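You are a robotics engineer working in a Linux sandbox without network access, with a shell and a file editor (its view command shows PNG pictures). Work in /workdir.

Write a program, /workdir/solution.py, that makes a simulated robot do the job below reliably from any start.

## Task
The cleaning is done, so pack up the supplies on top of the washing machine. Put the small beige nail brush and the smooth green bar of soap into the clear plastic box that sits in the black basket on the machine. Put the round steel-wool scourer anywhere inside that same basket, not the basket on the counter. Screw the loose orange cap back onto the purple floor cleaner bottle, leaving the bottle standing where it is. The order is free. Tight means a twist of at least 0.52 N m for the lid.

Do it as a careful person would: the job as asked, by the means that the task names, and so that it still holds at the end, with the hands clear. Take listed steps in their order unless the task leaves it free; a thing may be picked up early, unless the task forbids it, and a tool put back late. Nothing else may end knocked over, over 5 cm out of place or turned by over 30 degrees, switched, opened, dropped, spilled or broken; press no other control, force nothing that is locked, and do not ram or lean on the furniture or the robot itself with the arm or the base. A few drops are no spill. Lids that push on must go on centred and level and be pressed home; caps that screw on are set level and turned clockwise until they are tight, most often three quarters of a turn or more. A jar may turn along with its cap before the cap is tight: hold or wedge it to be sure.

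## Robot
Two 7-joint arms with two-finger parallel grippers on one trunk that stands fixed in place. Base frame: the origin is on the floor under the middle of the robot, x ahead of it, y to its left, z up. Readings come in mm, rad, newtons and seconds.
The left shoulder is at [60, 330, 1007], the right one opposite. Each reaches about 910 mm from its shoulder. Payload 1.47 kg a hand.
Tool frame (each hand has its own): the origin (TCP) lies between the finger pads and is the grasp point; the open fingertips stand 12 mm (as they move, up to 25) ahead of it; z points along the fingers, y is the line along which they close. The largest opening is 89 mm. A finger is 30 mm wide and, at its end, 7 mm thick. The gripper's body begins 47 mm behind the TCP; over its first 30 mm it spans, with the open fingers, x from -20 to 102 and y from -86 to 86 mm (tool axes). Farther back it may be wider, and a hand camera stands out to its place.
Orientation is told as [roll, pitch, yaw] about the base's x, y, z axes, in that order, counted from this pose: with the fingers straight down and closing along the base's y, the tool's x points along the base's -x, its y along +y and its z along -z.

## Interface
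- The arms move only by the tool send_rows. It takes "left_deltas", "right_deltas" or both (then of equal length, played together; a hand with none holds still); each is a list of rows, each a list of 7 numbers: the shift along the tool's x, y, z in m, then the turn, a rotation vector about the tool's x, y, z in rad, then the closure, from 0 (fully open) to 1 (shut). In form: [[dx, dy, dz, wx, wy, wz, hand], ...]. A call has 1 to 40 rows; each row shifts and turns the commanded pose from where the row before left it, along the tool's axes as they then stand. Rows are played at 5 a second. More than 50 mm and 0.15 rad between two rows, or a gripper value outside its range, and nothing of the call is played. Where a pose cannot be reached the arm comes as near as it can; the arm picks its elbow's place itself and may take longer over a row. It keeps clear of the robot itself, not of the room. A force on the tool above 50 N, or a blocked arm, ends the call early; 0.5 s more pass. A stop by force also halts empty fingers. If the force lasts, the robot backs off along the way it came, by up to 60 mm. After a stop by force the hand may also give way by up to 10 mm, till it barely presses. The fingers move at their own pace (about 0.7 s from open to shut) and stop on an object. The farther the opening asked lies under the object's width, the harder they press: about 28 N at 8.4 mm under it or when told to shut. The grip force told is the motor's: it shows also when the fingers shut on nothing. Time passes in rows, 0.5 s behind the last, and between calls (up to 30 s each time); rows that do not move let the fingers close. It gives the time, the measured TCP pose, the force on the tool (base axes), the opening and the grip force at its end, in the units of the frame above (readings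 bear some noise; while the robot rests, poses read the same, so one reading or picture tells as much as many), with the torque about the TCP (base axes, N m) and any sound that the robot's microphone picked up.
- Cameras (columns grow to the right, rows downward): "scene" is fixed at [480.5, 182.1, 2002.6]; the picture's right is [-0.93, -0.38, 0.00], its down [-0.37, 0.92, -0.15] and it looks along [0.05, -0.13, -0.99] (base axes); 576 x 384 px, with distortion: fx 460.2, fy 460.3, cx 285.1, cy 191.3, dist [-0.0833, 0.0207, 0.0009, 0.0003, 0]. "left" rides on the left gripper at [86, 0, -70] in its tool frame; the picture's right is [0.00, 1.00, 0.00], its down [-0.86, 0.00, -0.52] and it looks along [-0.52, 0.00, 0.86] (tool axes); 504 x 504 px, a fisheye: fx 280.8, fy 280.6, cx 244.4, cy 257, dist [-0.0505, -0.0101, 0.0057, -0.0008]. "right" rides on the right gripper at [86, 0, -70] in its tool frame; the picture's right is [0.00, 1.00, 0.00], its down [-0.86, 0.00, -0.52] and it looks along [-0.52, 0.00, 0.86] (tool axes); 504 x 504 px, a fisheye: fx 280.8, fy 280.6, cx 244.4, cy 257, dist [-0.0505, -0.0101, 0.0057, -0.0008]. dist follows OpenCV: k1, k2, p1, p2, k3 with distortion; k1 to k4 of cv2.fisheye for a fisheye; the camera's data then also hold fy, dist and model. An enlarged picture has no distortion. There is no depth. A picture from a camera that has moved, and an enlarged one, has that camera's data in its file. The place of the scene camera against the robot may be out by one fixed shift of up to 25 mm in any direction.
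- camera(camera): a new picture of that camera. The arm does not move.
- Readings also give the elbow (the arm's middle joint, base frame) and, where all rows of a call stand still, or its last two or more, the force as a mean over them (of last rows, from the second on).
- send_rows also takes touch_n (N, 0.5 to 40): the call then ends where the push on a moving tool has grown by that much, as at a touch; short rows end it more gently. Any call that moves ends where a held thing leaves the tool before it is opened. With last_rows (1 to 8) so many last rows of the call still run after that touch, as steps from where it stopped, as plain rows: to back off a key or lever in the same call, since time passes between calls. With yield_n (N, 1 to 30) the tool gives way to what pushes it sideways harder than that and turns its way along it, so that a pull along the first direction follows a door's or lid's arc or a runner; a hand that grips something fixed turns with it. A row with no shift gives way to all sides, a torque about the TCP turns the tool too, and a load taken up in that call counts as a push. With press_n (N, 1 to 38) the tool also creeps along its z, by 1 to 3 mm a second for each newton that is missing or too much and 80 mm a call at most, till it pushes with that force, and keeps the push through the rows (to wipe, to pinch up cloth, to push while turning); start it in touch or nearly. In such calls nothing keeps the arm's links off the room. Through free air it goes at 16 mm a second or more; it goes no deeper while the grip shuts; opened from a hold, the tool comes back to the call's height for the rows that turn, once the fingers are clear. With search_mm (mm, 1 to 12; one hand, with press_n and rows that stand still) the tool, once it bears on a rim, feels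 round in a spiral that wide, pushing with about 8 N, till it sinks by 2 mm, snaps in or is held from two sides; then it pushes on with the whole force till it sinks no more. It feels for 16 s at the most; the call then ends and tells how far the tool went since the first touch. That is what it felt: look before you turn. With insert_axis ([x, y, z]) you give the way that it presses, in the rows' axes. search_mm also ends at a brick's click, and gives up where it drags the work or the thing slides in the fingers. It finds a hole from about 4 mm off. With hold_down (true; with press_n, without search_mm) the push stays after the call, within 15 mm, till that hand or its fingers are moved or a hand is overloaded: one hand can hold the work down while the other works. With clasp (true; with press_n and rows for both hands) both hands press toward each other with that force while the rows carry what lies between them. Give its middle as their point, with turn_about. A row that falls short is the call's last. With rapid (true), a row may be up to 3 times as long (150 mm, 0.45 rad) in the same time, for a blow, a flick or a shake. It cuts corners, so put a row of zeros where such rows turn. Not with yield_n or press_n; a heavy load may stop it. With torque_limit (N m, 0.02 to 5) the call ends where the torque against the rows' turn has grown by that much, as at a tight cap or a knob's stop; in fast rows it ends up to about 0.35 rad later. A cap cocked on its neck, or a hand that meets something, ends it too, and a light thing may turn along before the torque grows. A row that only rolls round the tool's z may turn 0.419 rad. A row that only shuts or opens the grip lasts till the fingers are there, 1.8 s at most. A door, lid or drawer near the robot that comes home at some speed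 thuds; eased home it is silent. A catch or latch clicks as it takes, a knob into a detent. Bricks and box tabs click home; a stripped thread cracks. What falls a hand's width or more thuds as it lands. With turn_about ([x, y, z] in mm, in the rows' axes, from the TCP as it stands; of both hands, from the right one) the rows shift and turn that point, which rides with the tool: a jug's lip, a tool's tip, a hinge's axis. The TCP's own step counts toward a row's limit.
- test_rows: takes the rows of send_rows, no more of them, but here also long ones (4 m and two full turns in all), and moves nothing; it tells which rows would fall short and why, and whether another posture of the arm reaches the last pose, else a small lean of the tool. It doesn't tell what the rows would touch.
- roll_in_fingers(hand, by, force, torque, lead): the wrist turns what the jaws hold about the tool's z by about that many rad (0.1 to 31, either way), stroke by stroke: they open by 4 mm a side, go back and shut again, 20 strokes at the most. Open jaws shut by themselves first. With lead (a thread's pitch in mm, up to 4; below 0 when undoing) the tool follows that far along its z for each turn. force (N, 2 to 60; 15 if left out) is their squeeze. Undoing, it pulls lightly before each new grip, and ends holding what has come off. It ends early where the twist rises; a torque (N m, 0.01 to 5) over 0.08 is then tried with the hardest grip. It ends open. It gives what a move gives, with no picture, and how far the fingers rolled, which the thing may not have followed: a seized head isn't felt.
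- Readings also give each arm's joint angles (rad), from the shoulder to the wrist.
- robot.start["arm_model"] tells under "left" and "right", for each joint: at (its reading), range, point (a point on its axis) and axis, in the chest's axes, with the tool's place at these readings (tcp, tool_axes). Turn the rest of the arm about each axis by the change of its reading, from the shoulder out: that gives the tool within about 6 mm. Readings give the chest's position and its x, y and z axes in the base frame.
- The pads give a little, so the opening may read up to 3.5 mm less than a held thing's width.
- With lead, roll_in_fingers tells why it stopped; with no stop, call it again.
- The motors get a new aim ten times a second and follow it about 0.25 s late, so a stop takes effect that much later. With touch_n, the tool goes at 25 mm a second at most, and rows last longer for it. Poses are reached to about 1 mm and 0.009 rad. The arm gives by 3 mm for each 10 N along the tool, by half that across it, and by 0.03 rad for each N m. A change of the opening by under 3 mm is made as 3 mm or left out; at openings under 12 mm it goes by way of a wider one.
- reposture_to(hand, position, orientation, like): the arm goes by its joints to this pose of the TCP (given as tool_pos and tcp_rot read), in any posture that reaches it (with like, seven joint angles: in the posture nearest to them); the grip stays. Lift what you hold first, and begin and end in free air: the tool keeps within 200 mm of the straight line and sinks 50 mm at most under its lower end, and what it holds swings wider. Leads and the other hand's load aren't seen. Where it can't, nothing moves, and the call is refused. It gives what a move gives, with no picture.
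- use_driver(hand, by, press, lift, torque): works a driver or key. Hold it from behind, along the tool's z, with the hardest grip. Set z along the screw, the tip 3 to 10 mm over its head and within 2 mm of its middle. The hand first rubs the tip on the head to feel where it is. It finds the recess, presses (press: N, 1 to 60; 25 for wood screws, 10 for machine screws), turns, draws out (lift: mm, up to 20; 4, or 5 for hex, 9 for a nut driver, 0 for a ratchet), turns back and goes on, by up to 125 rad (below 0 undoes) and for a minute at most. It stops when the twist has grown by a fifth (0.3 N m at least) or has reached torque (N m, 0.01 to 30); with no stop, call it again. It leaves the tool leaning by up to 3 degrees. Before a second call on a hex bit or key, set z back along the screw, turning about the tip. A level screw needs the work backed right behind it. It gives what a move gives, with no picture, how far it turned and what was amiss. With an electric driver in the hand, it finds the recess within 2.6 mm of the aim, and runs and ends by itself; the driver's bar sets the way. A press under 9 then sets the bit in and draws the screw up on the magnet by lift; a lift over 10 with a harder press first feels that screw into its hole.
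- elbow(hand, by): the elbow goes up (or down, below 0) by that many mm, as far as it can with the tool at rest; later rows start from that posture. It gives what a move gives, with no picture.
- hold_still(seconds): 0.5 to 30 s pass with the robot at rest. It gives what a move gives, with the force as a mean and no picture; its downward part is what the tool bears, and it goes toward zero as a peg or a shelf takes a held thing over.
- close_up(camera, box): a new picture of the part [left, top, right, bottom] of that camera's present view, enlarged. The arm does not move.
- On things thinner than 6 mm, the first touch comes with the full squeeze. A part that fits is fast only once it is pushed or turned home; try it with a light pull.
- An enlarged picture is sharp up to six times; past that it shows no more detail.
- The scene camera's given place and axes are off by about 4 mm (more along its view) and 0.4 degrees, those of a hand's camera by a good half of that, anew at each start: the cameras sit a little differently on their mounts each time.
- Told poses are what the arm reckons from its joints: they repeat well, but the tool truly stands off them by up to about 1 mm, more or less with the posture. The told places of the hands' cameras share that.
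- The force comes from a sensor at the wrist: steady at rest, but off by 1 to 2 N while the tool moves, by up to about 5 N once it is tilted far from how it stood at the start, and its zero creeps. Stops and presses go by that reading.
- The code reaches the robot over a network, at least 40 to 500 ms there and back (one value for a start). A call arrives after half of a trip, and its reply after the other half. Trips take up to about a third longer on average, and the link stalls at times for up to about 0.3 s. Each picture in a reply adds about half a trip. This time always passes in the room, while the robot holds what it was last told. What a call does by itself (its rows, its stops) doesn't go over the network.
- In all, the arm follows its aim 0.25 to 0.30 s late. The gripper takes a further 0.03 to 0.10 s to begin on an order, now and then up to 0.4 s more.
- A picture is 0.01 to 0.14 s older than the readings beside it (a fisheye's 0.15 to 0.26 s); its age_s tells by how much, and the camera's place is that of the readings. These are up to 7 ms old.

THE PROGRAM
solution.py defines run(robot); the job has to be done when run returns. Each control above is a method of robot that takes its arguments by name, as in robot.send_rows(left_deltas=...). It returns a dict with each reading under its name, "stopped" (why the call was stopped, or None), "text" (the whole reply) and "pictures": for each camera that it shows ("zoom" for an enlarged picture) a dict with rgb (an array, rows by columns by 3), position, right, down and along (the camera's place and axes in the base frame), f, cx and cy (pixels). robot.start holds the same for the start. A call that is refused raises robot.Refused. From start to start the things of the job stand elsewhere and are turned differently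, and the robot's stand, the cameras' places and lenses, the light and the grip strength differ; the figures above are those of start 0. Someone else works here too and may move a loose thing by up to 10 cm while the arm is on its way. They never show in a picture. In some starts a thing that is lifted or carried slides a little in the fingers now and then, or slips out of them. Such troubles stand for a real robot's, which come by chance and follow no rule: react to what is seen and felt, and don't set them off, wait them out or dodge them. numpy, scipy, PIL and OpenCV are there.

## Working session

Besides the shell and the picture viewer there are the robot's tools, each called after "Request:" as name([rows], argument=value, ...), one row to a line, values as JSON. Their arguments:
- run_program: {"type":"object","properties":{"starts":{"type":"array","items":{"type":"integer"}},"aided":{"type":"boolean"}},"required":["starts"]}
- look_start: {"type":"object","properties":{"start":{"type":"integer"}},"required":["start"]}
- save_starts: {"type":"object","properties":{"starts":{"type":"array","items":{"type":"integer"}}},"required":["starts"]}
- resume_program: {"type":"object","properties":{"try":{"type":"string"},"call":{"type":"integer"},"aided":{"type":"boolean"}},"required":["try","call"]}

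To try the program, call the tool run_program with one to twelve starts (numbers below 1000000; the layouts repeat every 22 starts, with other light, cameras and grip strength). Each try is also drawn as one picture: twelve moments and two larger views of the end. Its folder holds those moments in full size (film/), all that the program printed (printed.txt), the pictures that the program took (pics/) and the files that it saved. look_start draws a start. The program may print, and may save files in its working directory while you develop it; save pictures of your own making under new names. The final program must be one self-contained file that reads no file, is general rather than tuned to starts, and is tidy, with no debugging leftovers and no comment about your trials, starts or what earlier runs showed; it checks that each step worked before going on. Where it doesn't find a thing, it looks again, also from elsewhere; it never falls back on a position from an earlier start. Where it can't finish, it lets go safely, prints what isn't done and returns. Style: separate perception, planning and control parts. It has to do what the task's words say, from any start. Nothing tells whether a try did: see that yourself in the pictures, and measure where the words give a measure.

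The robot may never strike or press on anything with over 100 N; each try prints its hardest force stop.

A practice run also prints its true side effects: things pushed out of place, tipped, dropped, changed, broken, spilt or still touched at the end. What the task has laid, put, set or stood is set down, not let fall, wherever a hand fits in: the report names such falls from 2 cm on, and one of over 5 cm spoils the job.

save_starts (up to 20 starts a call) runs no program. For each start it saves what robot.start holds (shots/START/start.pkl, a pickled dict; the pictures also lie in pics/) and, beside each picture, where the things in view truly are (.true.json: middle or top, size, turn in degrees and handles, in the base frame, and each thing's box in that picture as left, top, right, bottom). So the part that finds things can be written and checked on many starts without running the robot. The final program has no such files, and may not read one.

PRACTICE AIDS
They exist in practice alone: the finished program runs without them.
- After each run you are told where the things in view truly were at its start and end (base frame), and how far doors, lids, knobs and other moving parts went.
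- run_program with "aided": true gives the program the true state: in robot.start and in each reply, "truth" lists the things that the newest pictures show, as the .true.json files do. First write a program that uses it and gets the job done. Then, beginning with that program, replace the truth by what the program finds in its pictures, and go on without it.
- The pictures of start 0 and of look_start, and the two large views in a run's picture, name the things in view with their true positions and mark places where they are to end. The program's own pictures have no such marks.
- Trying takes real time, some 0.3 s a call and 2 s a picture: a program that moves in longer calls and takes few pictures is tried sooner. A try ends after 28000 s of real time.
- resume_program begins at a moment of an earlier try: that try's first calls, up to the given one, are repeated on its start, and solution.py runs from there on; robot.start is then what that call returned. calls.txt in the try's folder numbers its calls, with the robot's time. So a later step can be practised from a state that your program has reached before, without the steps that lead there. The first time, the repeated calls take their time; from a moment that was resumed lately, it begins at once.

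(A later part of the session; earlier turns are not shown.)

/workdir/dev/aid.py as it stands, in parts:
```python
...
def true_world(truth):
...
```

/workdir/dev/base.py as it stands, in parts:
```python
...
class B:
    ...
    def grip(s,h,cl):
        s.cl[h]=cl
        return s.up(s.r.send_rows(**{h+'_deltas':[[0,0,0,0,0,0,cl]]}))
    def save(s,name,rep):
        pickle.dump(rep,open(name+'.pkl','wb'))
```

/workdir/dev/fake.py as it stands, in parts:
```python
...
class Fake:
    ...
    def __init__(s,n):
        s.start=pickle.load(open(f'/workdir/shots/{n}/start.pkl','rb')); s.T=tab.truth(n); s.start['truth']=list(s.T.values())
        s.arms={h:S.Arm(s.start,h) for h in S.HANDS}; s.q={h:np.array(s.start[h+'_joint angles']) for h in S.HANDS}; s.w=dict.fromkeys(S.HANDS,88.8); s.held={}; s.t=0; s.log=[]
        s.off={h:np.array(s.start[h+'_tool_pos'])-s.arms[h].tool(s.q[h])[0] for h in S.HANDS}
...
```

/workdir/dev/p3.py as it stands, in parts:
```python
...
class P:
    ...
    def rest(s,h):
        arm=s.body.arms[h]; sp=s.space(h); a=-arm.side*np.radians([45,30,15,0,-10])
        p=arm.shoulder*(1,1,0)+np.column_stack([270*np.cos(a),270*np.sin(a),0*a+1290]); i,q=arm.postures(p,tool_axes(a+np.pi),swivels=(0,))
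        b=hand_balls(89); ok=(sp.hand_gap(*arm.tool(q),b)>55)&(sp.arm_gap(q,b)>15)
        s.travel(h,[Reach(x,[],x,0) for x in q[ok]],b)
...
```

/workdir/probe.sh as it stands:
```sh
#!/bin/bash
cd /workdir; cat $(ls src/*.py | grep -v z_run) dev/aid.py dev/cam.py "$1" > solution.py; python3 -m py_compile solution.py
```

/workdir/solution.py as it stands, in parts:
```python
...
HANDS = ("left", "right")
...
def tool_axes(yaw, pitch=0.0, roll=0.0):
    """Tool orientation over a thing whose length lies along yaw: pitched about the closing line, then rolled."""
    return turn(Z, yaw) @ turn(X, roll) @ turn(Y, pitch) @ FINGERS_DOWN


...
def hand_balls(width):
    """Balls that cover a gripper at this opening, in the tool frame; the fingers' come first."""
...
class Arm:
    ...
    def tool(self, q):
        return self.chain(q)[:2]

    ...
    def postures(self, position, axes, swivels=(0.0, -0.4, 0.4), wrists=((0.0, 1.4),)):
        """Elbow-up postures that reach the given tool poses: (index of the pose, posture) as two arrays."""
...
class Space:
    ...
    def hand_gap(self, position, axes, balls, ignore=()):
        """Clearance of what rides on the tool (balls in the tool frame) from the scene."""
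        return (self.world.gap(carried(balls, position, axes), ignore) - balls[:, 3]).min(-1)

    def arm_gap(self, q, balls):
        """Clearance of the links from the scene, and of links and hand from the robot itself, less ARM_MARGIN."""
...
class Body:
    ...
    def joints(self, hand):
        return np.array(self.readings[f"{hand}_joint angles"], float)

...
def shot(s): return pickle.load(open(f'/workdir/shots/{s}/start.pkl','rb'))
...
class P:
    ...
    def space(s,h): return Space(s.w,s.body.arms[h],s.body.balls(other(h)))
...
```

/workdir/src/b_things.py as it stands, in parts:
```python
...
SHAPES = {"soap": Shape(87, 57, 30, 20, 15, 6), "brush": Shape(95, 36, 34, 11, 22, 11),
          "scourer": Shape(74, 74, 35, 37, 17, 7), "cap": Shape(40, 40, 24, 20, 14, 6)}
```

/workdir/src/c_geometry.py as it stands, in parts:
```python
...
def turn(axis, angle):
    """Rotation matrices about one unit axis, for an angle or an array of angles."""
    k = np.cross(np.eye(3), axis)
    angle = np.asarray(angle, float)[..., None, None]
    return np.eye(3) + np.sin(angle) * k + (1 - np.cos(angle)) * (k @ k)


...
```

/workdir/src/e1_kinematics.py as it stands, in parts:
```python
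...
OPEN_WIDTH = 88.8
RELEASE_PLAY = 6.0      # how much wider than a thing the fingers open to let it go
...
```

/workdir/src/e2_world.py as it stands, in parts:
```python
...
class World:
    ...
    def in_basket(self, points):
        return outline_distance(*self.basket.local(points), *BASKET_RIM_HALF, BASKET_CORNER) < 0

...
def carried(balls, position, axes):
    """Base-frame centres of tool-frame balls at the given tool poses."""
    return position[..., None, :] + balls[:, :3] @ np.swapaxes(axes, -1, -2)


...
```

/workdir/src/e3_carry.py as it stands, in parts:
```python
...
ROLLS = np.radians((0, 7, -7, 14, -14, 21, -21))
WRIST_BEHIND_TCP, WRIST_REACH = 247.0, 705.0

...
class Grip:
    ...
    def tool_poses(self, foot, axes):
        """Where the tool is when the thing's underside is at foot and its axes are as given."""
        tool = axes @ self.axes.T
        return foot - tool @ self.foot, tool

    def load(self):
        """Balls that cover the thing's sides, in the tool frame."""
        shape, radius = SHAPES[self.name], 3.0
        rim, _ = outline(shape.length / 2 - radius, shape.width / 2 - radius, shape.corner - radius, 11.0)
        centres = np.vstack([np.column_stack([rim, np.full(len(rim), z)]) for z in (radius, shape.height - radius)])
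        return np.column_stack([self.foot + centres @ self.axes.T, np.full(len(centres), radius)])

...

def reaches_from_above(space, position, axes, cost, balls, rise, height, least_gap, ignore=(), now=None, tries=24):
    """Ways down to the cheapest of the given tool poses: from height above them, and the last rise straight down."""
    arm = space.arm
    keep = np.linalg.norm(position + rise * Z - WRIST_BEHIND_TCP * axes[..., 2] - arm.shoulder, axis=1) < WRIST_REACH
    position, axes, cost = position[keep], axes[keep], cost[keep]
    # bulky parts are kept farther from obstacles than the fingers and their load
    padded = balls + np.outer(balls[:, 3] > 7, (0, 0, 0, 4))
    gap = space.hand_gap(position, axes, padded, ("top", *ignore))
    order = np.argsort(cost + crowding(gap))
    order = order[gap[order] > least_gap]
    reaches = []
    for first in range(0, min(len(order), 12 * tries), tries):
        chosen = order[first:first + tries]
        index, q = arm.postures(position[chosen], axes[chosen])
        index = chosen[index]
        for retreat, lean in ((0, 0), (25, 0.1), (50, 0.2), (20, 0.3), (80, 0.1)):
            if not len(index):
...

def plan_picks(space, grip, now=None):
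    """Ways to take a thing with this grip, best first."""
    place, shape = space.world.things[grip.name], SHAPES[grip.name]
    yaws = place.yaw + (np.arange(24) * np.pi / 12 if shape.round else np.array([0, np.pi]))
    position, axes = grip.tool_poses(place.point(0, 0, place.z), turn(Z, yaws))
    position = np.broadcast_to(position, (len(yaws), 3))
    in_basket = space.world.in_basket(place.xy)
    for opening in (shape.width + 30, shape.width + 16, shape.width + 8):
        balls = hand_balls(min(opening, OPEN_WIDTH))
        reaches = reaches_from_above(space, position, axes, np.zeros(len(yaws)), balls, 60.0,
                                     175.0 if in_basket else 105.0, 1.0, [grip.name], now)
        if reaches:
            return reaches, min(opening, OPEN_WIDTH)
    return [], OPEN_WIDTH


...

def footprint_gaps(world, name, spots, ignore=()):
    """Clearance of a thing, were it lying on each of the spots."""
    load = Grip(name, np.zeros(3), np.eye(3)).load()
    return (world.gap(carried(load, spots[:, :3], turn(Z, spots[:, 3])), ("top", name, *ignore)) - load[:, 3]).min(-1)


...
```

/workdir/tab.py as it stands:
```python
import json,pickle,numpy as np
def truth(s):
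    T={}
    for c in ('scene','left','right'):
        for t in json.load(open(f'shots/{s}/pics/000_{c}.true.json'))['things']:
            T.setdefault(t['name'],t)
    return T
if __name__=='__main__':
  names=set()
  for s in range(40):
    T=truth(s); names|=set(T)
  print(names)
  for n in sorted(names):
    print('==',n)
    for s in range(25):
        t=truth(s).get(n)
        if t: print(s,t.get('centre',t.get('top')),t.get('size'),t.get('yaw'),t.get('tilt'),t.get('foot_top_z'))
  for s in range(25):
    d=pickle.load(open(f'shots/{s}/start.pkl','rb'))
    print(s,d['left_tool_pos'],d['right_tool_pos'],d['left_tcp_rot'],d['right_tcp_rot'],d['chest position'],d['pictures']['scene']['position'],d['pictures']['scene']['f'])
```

```bash
cd /workdir; cat > /tmp/t.py <<'E'
import sys; sys.path.insert(0,'/workdir')
from solution import *
import tab
st=shot(19); st['truth']=list(tab.truth(19).values())
class R: start=st
s=P(R); print(s.w.machine)
for h in HANDS:
  arm=s.body.arms[h]; sp=s.space(h); a=-arm.side*np.radians([45,30,15,0,-10,-20])
  for rad in (270,):
    p=arm.shoulder*(1,1,0)+np.column_stack([rad*np.cos(a),rad*np.sin(a),0*a+1290])
    for yaw in (np.pi,):
        i,q=arm.postures(p,tool_axes(a+yaw),swivels=(0,)); b=hand_balls(89)
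        print(h,rad,yaw,i,q[:1]); 
        if len(i): print(sp.hand_gap(*arm.tool(q),b),sp.arm_gap(q,b))
  print('now',s.body.joints(h),sp.arm_gap(s.body.joints(h)[None],b))
E
python3 /tmp/t.py;  python3 dev/fake.py 19 2>&1 | tail -12
```

```text
Place(x=675.0, y=22.0, yaw=np.float64(0.0), z=850.0)
left 270 3.141592653589793 [0 1 2 3 4 5] [[-0.78 -0.39  0.    1.44 -0.    2.1   0.  ]]
[-117.68  -60.09   -0.65   69.5   115.54  162.82] [-87.87 -54.63 -14.73  14.98   5.23  -1.65]
now [ 0.7  -0.33 -0.12  1.66 -0.04  1.8  -2.57] [-5.01]
right 270 3.141592653589793 [0 1 2 3 4 5] [[-0.79 -0.39  0.    1.44  0.    2.1   0.  ]]
[147.51 147.51 147.51 147.51 147.51 147.51] [27.79 27.79 27.79 27.79 27.79 27.79]
now [ 0.84 -0.21 -0.19  1.55 -0.04  1.79 -2.49] [27.96]
  File "/workdir/dev/fake.py", line 42, in <module>
    print('=====',n); f=Fake(n); t=time.time(); S.run(f); print('cpu %.0f calls %d'%(time.time()-t,f.t))
                                                ~~~~~^^^
  File "/workdir/solution.py", line 881, in run
    s.rest(h); rs=relay_spots(w,name,[a.shoulder for a in b.arms.values()]); g=s.best(o,name,rs); s.pick(o,g); s.place(o,g,rs); s.rest(o)
    ~~~~~~^^^
  File "/workdir/solution.py", line 837, in rest
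    s.travel(h,[Reach(x,[],x,0) for x in q[ok]],b)
    ~~~~~~~~^^^^^^^^^^^^^^^^^^^^^^^^^^^^^^^^^^^^^^
  File "/workdir/solution.py", line 832, in travel
    raise Trouble('no route %d'%len(reaches))
solution.Trouble: no route 0
```

```bash
cd /workdir; sed -i 's/(sp.arm_gap(q,b)>15)/(sp.arm_gap(q,b)>4)/' dev/p3.py; ./probe.sh dev/p3.py; python3 dev/fake.py 19 21 5 2>&1 | grep -E "pitch|====|cpu|Error|Trouble|FAKE" | cut -c1-200
```

```text
===== 19
soap left pitch 10 cost 3.87
    print('=====',n); f=Fake(n); t=time.time(); S.run(f); print('cpu %.0f calls %d'%(time.time()-t,f.t))
AttributeError: 'NoneType' object has no attribute 'name'
```

```bash
cd /workdir; python3 - <<'E'
p='/workdir/src/e3_carry.py'; s=open(p).read()
a=s.index('def plan_picks'); b=s.index('def footprint_gaps')
s=s[:a]+'''def poses_over(grip, spots):
    """Tool poses, and their costs, with the gripped thing on the spots (x, y, z, yaw, cost): either way round and rolled a little."""
    flips, rolls = np.array(list(itertools.product((0, np.pi), [0.0] if grip.name == "cap" else ROLLS))).T
    spots, flips, rolls = np.repeat(spots, len(rolls), 0), np.tile(flips, len(spots)), np.tile(rolls, len(spots))
    foot = spots[:, :3] + np.outer(0.4 * SHAPES[grip.name].width * np.abs(np.sin(rolls)), Z)
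    position, axes = grip.tool_poses(foot, turn(Z, spots[:, 3] + flips) @ turn(X, rolls))
    return position, axes, spots[:, 4] + 9 * rolls ** 2 + 1.2 * np.abs(rolls)


def plan_picks(space, grip, now=None):
    """Ways to take a thing with this grip, best first, and the opening to come down with."""
    place, shape = space.world.things[grip.name], SHAPES[grip.name]
    yaws = np.arange(12) * np.pi / 12 if shape.round else [place.yaw]
    position, axes, cost = poses_over(grip, np.array([(place.x, place.y, place.z, yaw, 0) for yaw in yaws]))
    for opening in np.minimum(shape.width + np.array([28, 16, 8]), OPEN_WIDTH):
        balls = hand_balls(opening)
        clear = (carried(balls, position, axes)[..., 2] - balls[:, 3]).min(1) > place.z + 2
        reaches = reaches_from_above(space, position[clear], axes[clear], 2 * cost[clear], balls,
                                     space.world.in_basket(place.xy), 1.0, grip.name, now)
        if reaches:
            return reaches, opening
    return [], OPEN_WIDTH


def plan_placings(space, grip, spots, now=None):
    """Ways to set the held thing down on one of the spots, best first."""
    return reaches_from_above(space, *poses_over(grip, spots), grip.balls(RELEASE_PLAY),
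                              space.world.in_basket(spots[0, :2]), -1.0, grip.name, now)


'''+s[b:]
s=s.replace('''def reaches_from_above(space, position, axes, cost, balls, rise, height, least_gap, ignore=(), now=None, tries=24):
    """Ways down to the cheapest of the given tool poses: from height above them, and the last rise straight down."""
    arm = space.arm
''','''def reaches_from_above(space, position, axes, cost, balls, in_basket, least_gap, name, now, tries=24):
    """Ways down to the cheapest of the given tool poses, the last leg of them straight down."""
    arm, ignore = space.arm, ("top", name)
    rise, height = (66.0, 172.0) if in_basket else (50.0, 105.0)
''').replace('("top", *ignore))\n    order','ignore)\n    order').replace('padded, ("top", *ignore))','padded, ignore)').replace('247.0, 705.0','247.0, 728.0')
open(p,'w').write(s)
E
grep -n "ignore" src/e3_carry.py; ./probe.sh dev/p3.py; python3 dev/fake.py $(seq 0 21) 2>&1 | grep -E "pitch|====|cpu|Error|Trouble|FAKE" | cut -c1-200 | tr '\n' ' ' | sed 's/=====/\n/g'
```

```text
60:    arm, ignore = space.arm, ("top", name)
66:    gap = space.hand_gap(position, axes, padded, ignore)
84:            hand[good] = space.hand_gap(*tools, padded, ignore).min(1)
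130:def footprint_gaps(world, name, spots, ignore=()):
133:    return (world.gap(carried(load, spots[:, :3], turn(Z, spots[:, 3])), ("top", name, *ignore)) - load[:, 3]).min(-1)

 0 soap left pitch 0 cost 1.72 brush left pitch 30 cost 3.26 scourer left pitch 0 cost 1.81 cpu 6 calls 86 
 1 soap left pitch 20 cost 1.97 brush left pitch 20 cost 5.75 scourer left pitch 0 cost 2.35 cpu 5 calls 86 
 2 soap left pitch 20 cost 2.39 brush right pitch 0 cost 6.90 brush left pitch 20 cost 2.02 scourer left pitch -10 cost 2.47 cpu 8 calls 113 
 3 soap left pitch 20 cost 1.99 brush left pitch 20 cost 5.75 scourer left pitch 0 cost 2.33 cpu 5 calls 86 
 4 soap left pitch 0 cost 1.93     print('
',n); f=Fake(n); t=time.time(); S.run(f); print('cpu %.0f calls %d'%(time.time()-t,f.t)) KeyError: 'lid' 
```

```bash
cd /workdir; python3 - <<'E'
p='/workdir/dev/fake.py'; s=open(p).read()
s=s.replace("s.start['truth']=list(s.T.values())","""c=S.true_world(list(s.T.values())).things['cap']; s.T.setdefault('lid',dict(name='lid',centre=[c.x,c.y,862],size=[40,40,24],yaw=0,tilt=0)); s.start['truth']=list(s.T.values())""")
open(p,'w').write(s)
E
python3 dev/fake.py $(seq 4 21) 2>&1 | grep -E "pitch|====|cpu|Error|Trouble|FAKE" | cut -c1-200 | tr '\n' ' ' | sed 's/=====/\n/g'
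```

```text
 4 soap left pitch 0 cost 1.93 brush left pitch 30 cost 5.62 scourer left pitch -10 cost 1.98 cpu 5 calls 86 
 5 soap left pitch 10 cost 2.32 brush right pitch 0 cost 8.71 brush left pitch 10 cost 3.48 scourer left pitch 10 cost 2.34 cpu 7 calls 113 
 6 soap left pitch 20 cost 2.71 brush right pitch 0 cost 6.78 brush left pitch 0 cost 1.97 scourer left pitch 30 cost 2.62 cpu 7 calls 113 
 7 soap left pitch 0 cost 1.81 brush left pitch 20 cost 5.64 scourer left pitch 10 cost 2.50 cpu 5 calls 86 
 8 soap left pitch 10 cost 2.19 brush right pitch 0 cost 8.36 brush left pitch 10 cost 2.22 scourer left pitch 10 cost 2.33 cpu 7 calls 113 
 9 soap left pitch 30 cost 2.80 brush right pitch 0 cost 8.81 brush left pitch 20 cost 6.00 scourer left pitch 30 cost 2.28 cpu 7 calls 113 
 10 soap left pitch 0 cost 1.71 brush left pitch 30 cost 3.31 scourer left pitch 10 cost 2.30 cpu 5 calls 86 
 11 soap left pitch 20 cost 2.46 brush left pitch 40 cost 5.23 scourer left pitch 30 cost 2.25 cpu 4 calls 86 
 12 soap left pitch 10 cost 2.14 brush right pitch 0 cost 7.10 brush left pitch 10 cost 2.55 scourer left pitch 10 cost 2.25 cpu 8 calls 113 
 13 soap left pitch 10 cost 1.92 brush left pitch 30 cost 5.53 scourer left pitch 0 cost 2.34 cpu 5 calls 85 
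 14 soap left pitch 0 cost 1.72 brush left pitch 20 cost 5.75 scourer left pitch 0 cost 2.24 cpu 5 calls 86 
 15 soap left pitch 10 cost 1.79 brush left pitch 20 cost 5.76 scourer left pitch 0 cost 2.31 cpu 4 calls 86 
 16 soap left pitch 20 cost 2.21 brush right pitch 0 cost 6.89 brush left pitch 20 cost 2.70 scourer left pitch -10 cost 2.45 cpu 7 calls 112 
 17 soap left pitch 20 cost 2.89 brush right pitch 0 cost 6.96 brush left pitch 10 cost 1.77 scourer left pitch 30 cost 2.61 cpu 7 calls 113 
 18 soap left pitch 20 cost 2.93 brush right pitch 0 cost 8.78 brush left pitch 10 cost 2.05 scourer left pitch 40 cost 3.26 cpu 6 calls 113 
 19 soap left pitch 20 cost 3.33 brush right pitch 0 cost 7.16 brush left pitch 20 cost 1.81 scourer left pitch 40 cost 2.87 cpu 6 calls 113 
 20 soap left pitch 20 cost 2.36 brush right pitch 0 cost 6.78 brush left pitch 30 cost 2.31 scourer left pitch 20 cost 2.28 cpu 7 calls 112 
 21     print('
',n); f=Fake(n); t=time.time(); S.run(f); print('cpu %.0f calls %d'%(time.time()-t,f.t))     raise Trouble('no route %d'%len(reaches)) solution.Trouble: no route 0 
```

Request:
run_program(starts=[0,19], aided=true)

```text
start 0: the program ran to its end; ended at 121 s after 86 calls; force stops 0; side effects: none; picture: runs/010_start0/film.png
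truly, at the start (base frame, mm): nail brush middle [690.0, -160.0, 867.0], turned 90.0 degrees; clear box top [668.0, 173.0, 858.0], turned 167.0 degrees; bar of soap middle [439.0, -161.0, 868.0], turned 92.0 degrees; steel scourer middle [397.0, -1.0, 867.0], turned 67.0 degrees; spare basket middle [676.0, 195.0, 923.0], turned 167.0 degrees; cleaner bottle middle [400.0, 200.0, 974.0], turned -89.0 degrees; washer start button middle [407.0, -87.0, 850.0], slid to -0.0 (shut 0.0, open 2.0); washer power button middle [388.0, -52.0, 850.0], slid to -0.0 (shut 0.0, open 2.0); lid middle [400.0, 110.0, 862.0], turned 0.0 degrees
truly, at the end (base frame, mm): nail brush middle [710.0, 161.0, 875.0], turned 107.0 degrees; bar of soap middle [632.0, 180.0, 873.0], turned -103.0 degrees; steel scourer middle [648.0, 178.0, 903.0], turned -154.0 degrees; spare basket middle [676.0, 195.0, 923.0], turned 167.0 degrees; cleaner bottle middle [400.0, 200.0, 974.0], turned -89.0 degrees; checked cloth middle [493.0, -609.0, 933.0], its own corners [[498.0, -514.0, 861.0], [485.0, -708.0, 858.0], [511.0, -707.0, 894.0], [518.0, -504.0, 896.0]], 15% lying open
truly, parts that move: washer start button slides from 0 (shut) to 2 (open) mm: -0 at the start, -0 to -0 on the way, -0 at the end; washer power button slides from 0 (shut) to 2 (open) mm: -0 at the start, -0 to -0 on the way, -0 at the end; washing machine lid turns from 0 (shut) to 98 (open) degrees: -0 at the start, -0 to -0 on the way, -0 at the end
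soap left pitch 0 cost 1.72
down t 16.6 [ 439.4 -161.1  877.8] F [-0.2, 0.1, -0.1] w 84.8 0.1 | 
grip soap t 18.0 [ 439.4 -161.   878.1] F [-0.2, 0.3, 1.2] w 54.4 24.7 | 
up t 19.8 [ 437.9 -160.6  981.5] F [-0.3, 0.1, -1.2] w 54.4 24.5 | 
  exp [ 437.95 -160.57  968.76] [([438.0, -161.0, 971.0], 5)]
rise t 28.6 [631.6 180.5 954.4] F [-0.4, 0.2, -0.7] w 53.6 22.9 | 
touch t 35.2 [633.  180.2 886.7] F [-0.2, 0.0, 0.0] w 54.0 23.1 | stopped in row 25 (left hand): the force on the tool changed by as muc
  over plan [ 0.68 -1.04 -1.61]
open t 36.4 [633.  180.2 886.7] F [-0.3, 0.0, 0.0] w 63.2 0.1 | 
out t 40.8 [ 631.9  181.7 1058.8] F [-0.3, 0.0, -0.2] w 63.2 0.0 | 
  plan [629.03 182.   860.78] -103 [('clear box', [669.0, 173.0, 858.0], 167.0, None), ('bar of soap', [632.0, 180.0, 873.0], -103.0, 0)]
brush left pitch 30 cost 3.26
down t 56.6 [ 684.5 -150.1  887.8] F [-0.4, 0.4, -0.1] w 64.0 0.2 | 
grip brush t 58.0 [ 684.6 -150.1  888. ] F [-0.2, 0.2, 0.4] w 36.8 28.2 | 
up t 60.1 [ 664.6 -134.2  994.3] F [-0.2, 0.2, -0.6] w 36.8 28.1 | 
  exp [ 668.86 -144.9   974.03] [([668.0, -146.0, 975.0], 6)]
rise t 67.2 [705.3 170.8 964.7] F [-0.3, 0.1, -0.5] w 36.0 27.7 | 
touch t 73.3 [704.9 170.7 901.4] F [-0.1, 0.1, 0.3] w 36.0 27.8 | stopped in row 23 (left hand): the force on the tool changed by as muc
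  over plan [ 0.25 -0.05  3.6 ]
open t 74.5 [704.9 170.9 901.3] F [-0.5, 0.1, 0.0] w 42.0 0.1 | 
out t 78.8 [ 704.5  171.1 1069. ] F [-0.3, 0.3, 0.1] w 42.0 0.0 | 
  plan [711.87 163.1  859.75] 107 [('nail brush', [710.0, 161.0, 875.0], 107.0, 0), ('clear box', [669.0, 173.0, 858.0], 167.0, None)]
scourer left pitch 0 cost 1.84
down t 92.1 [396.7  -1.  874.1] F [-0.3, 0.0, 0.0] w 88.8 0.1 | 
grip scourer t 93.5 [397.   -1.3 876.6] F [-1.7, 1.6, 4.2] w 64.0 4.3 | 
up t 95.3 [396.4  -1.1 977.3] F [-0.4, 0.0, -0.4] w 63.2 1.8 | 
  exp [396.41  -1.1  970.12] [([396.0, -1.0, 968.0], 0)]
rise t 103.6 [644.5 178.7 981.2] F [-0.3, 0.2, 0.0] w 63.2 1.3 | 
touch t 110.0 [644.8 178.4 914. ] F [-0.2, 0.0, 0.3] w 63.2 1.9 | stopped in row 24 (left hand): the force on the tool changed by as muc
  over plan [ 0.16 -0.22 -0.68]
open t 111.2 [644.8 178.4 914.1] F [-0.3, 0.2, 0.0] w 80.4 0.1 | 
out t 115.6 [ 644.   179.7 1085.6] F [0.3, 0.2, -0.1] w 80.4 0.1 | 
  plan [644.64 178.62 890.  ] -154 [('clear box', [669.0, 173.0, 858.0], 167.0, None), ('steel scourer', [648.0, 178.0, 903.0], -154.0, 11)]

start 19: the program ran to its end; ended at 152 s after 113 calls; force stops 0; side effects: none; picture: runs/010_start19/film.png
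truly, at the start (base frame, mm): nail brush middle [740.0, -210.0, 867.0], turned 90.0 degrees; clear box top [773.0, 97.0, 858.0], turned -10.0 degrees; bar of soap middle [489.0, -212.0, 867.0], turned 92.0 degrees; steel scourer middle [456.0, -50.0, 867.0], turned -140.0 degrees; spare basket middle [767.0, 74.0, 923.0], turned -10.0 degrees; cleaner bottle middle [444.0, 190.0, 975.0], turned 0.0 degrees; washer power button middle [438.0, -102.0, 850.0], slid to -0.0 (shut 0.0, open 2.0); lid middle [450.0, 60.0, 862.0], turned 0.0 degrees; washer start button middle [457.0, -137.0, 850.0], slid to -0.0 (shut 0.0, open 2.0)
truly, at the end (base frame, mm): nail brush middle [736.0, 102.0, 875.0], turned 125.0 degrees; clear box top [772.0, 97.0, 858.0], turned -10.0 degrees; bar of soap middle [818.0, 92.0, 873.0], turned 108.0 degrees; steel scourer middle [801.0, 93.0, 903.0], turned -163.0 degrees; spare basket middle [767.0, 74.0, 923.0], turned -10.0 degrees; cleaner bottle middle [444.0, 190.0, 975.0], turned 0.0 degrees; first louvre pane middle [225.0, 588.0, 1424.0], turned to 0.0 degrees (shut 0.0, open 55.0)
truly, parts that move: washer power button slides from 0 (shut) to 2 (open) mm: -0 at the start, -0 to -0 on the way, -0 at the end; washer start button slides from 0 (shut) to 2 (open) mm: -0 at the start, -0 to -0 on the way, -0 at the end; washing machine lid turns from 0 (shut) to 98 (open) degrees: -0 at the start, -0 to -0 on the way, -0 at the end; first louvre pane turns from 0 (shut) to 55 (open) degrees: 0 at the start, 0 to 0 on the way, 0 at the end
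1065.6] F [1.7, -0.2, 0.6] w 62.7 0.1 | 
  plan [816.33  89.36 863.52] 110 [('clear box', [772.0, 97.0, 858.0], -10.0, None), ('bar of soap', [815.0, 90.0, 873.0], 110.0, 11)]
brush right pitch 0 cost 7.16
down t 52.0 [ 739.1 -209.4  886.8] F [0.1, 0.0, -0.2] w 63.9 0.1 | 
grip brush t 53.3 [ 739.1 -209.6  886.6] F [0.2, 0.1, 0.5] w 36.0 28.3 | 
up t 55.1 [ 715.4 -215.2  990.3] F [0.0, -0.1, -0.4] w 36.0 27.0 | 
  exp [ 717.15 -214.91  971.76] [([718.0, -215.0, 971.0], 5)]
rise t 60.0 [590.7 -93.8 935.7] F [-0.2, -0.2, -0.4] w 36.0 28.5 | 
touch t 64.4 [590.7 -93.9 892.3] F [0.3, -0.2, 0.2] w 36.0 28.3 | stopped in row 17 (right hand): the force on the tool changed by as mu
  over plan [ 0.7  -0.9   6.67]
open t 65.5 [590.6 -93.9 892.3] F [0.2, -0.3, -0.1] w 41.7 0.0 | 
out t 68.8 [590.  -92.3 990.9] F [0.3, -0.2, 0.1] w 41.7 0.2 | 
  plan [590. -93. 850.] -180 [('nail brush', [595.0, -94.0, 871.0], -180.0, 6), ('clear box', [772.0, 97.0, 858.0], -10.0, None)]
brush left pitch 10 cost 1.70
down t 87.6 [592.1 -93.8 886.4] F [1.1, 0.2, 0.2] w 63.6 0.1 | 
grip brush t 89.0 [592.1 -94.  887.9] F [1.9, 0.0, 1.4] w 36.0 28.2 | 
up t 90.7 [591.8 -94.4 991.4] F [1.1, -0.6, -0.2] w 36.0 28.2 | 
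  exp [594.49 -94.3  971.06] [([595.0, -95.0, 975.0], 6)]
rise t 98.1 [735.3 105.3 961.4] F [1.3, -0.1, -0.5] w 36.0 28.1 | 
touch t 104.2 [735.3 105.3 895.8] F [1.4, 0.0, 0.6] w 36.0 27.8 | stopped in row 25 (left hand): the force on the tool changed by as muc
  over plan [ 0.3  -0.17  0.46]
open t 105.5 [734.7 105.1 895.6] F [1.2, -0.1, -0.1] w 41.7 0.0 | 
out t 109.9 [ 711.9  112.8 1066.8] F [1.4, -0.5, 0.5] w 41.7 0.1 | 
  plan [736.55 103.25 858.  ] 125 [('nail brush', [736.0, 102.0, 875.0], 125.0, 0), ('clear box', [772.0, 97.0, 858.0], -10.0, None)]
scourer left pitch 40 cost 2.78
down t 124.1 [451.4 -58.9 879.6] F [1.2, -0.7, 1.3] w 88.7 0.0 | 
grip scourer t 125.4 [451.  -59.5 880.5] F [0.6, -1.3, 4.2] w 63.2 3.2 | 
up t 127.1 [451.8 -58.1 982.4] F [1.0, -0.5, 1.2] w 63.2 2.0 | 
  exp [456.44 -49.84 971.66] [([457.0, -48.0, 969.0], 0)]
rise t 135.7 [791.8  90.8 987.5] F [1.7, -0.8, 1.3] w 63.2 1.7 | 
touch t 141.9 [791.2  88.7 915. ] F [1.4, -0.7, 2.7] w 63.2 3.0 | 
  over plan [-0.63 -0.49 -6.66]
open t 143.1 [791.3  89.  914.2] F [1.7, -0.6, 1.5] w 79.6 0.0 | 
out t 147.5 [ 768.    97.8 1093.4] F [2.0, -0.9, 1.2] w 79.6 0.0 | 
  plan [801.54  91.79 893.61] -163 [('clear box', [772.0, 97.0, 858.0], -10.0, None), ('steel scourer', [801.0, 93.0, 903.0], -163.0, 11)]
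```

View /workdir/runs/010_start19/film.png

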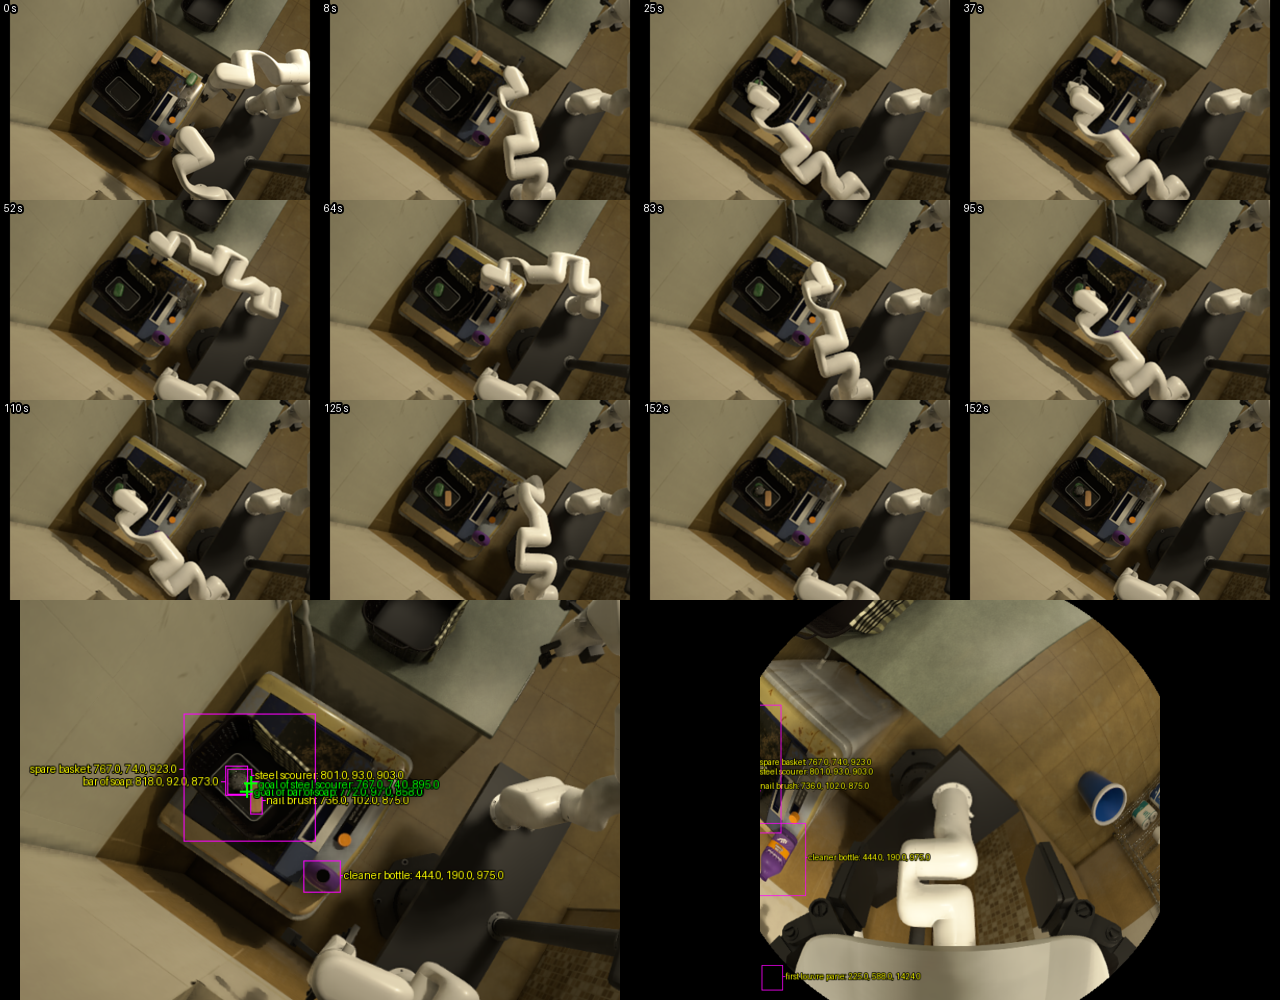

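```bash
cd /workdir; head -12 runs/010_start19/printed.txt | cut -c1-200; ls runs/010_start19/*.pkl | xargs -n1 basename | tr '\n' ' '
```

```text
soap left pitch 20 cost 3.33
down t 14.9 [ 488.2 -207.   879.7] F [1.4, 0.2, 0.0] w 84.8 0.2 | 
grip soap t 16.2 [ 488.6 -206.6  880.9] F [1.1, -0.1, 0.8] w 54.4 24.4 | 
up t 17.9 [ 489.5 -205.6  985.3] F [1.0, -0.7, -1.7] w 54.4 24.7 | 
  exp [ 489.62 -211.25  969.77] [([489.0, -211.0, 972.0], 5)]
rise t 24.8 [806.8  91.5 959.3] F [1.5, -0.5, -0.3] w 54.4 24.5 | 
touch t 31.2 [807.2  92.1 891. ] F [1.6, -0.7, 0.4] w 54.4 24.3 | stopped in row 25 (left hand): the force on the tool changed by as muc
  over plan [-0.26 -0.04 -2.14]
open t 32.3 [807.1  92.1 890.9] F [1.3, -0.6, 0.5] w 62.7 0.1 | 
out t 36.8 [ 783.5   99.6 1065.6] F [1.7, -0.2, 0.6] w 62.7 0.1 | 
  plan [816.33  89.36 863.52] 110 [('clear box', [772.0, 97.0, 858.0], -10.0, None), ('bar of soap', [815.0, 90.0, 873.0], 110.0, 11)]
brush right pitch 0 cost 7.16
s00_scene.pkl s01_entry_soap.pkl s02_rise_soap.pkl s03_held_soap.pkl s04_over_soap.pkl s05_low_soap.pkl s06_after_soap.pkl s07_entry_brush.pkl s08_rise_brush.pkl s09_held_brush.pkl s10_over_brush.pkl s11_low_brush.pkl s12_after_brush.pkl s13_entry_brush.pkl s14_rise_brush.pkl s15_held_brush.pkl s16_over_brush.pkl s17_low_brush.pkl s18_after_brush.pkl s19_entry_scourer.pkl s20_rise_scourer.pkl s21_held_scourer.pkl s22_over_scourer.pkl s23_low_scourer.pkl s24_after_scourer.pkl s25_end.pkl 
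```

```bash
cd /workdir; cat > dev/view.py <<'E'
import sys,pickle,glob,numpy as np,cv2
from PIL import Image
def sheet(ims,cols,size,out='/tmp/m.png'):
    ims=[cv2.resize(i,(size,int(size*i.shape[0]/i.shape[1])),interpolation=cv2.INTER_AREA) for i in ims]
    h=max(i.shape[0] for i in ims); S=np.zeros((h*((len(ims)+cols-1)//cols),size*cols,3),np.uint8)
    for k,i in enumerate(ims): S[k//cols*h:k//cols*h+i.shape[0],k%cols*size:(k%cols+1)*size]=i if i.ndim==3 else i[...,None]
    Image.fromarray(S).save(out)
if __name__=='__main__':
    ims=[]
    for f in sys.argv[4:]:
        d=pickle.load(open(f,'rb'))
        if 'w' in sys.argv[1]: ims.append(d['wide']['rgb'])
        if 'z' in sys.argv[1]: ims+=[z['rgb'] for z in d['zooms'].values()]
    sheet(ims,int(sys.argv[2]),int(sys.argv[3]))
E
r=runs/010_start19; python3 dev/view.py wz 6 320 $r/s01* $r/s02* $r/s03* $r/s04* $r/s05* $r/s06* $r/s07* $r/s08* $r/s09* $r/s19* $r/s20* $r/s21*
```

```text
(no output)
```

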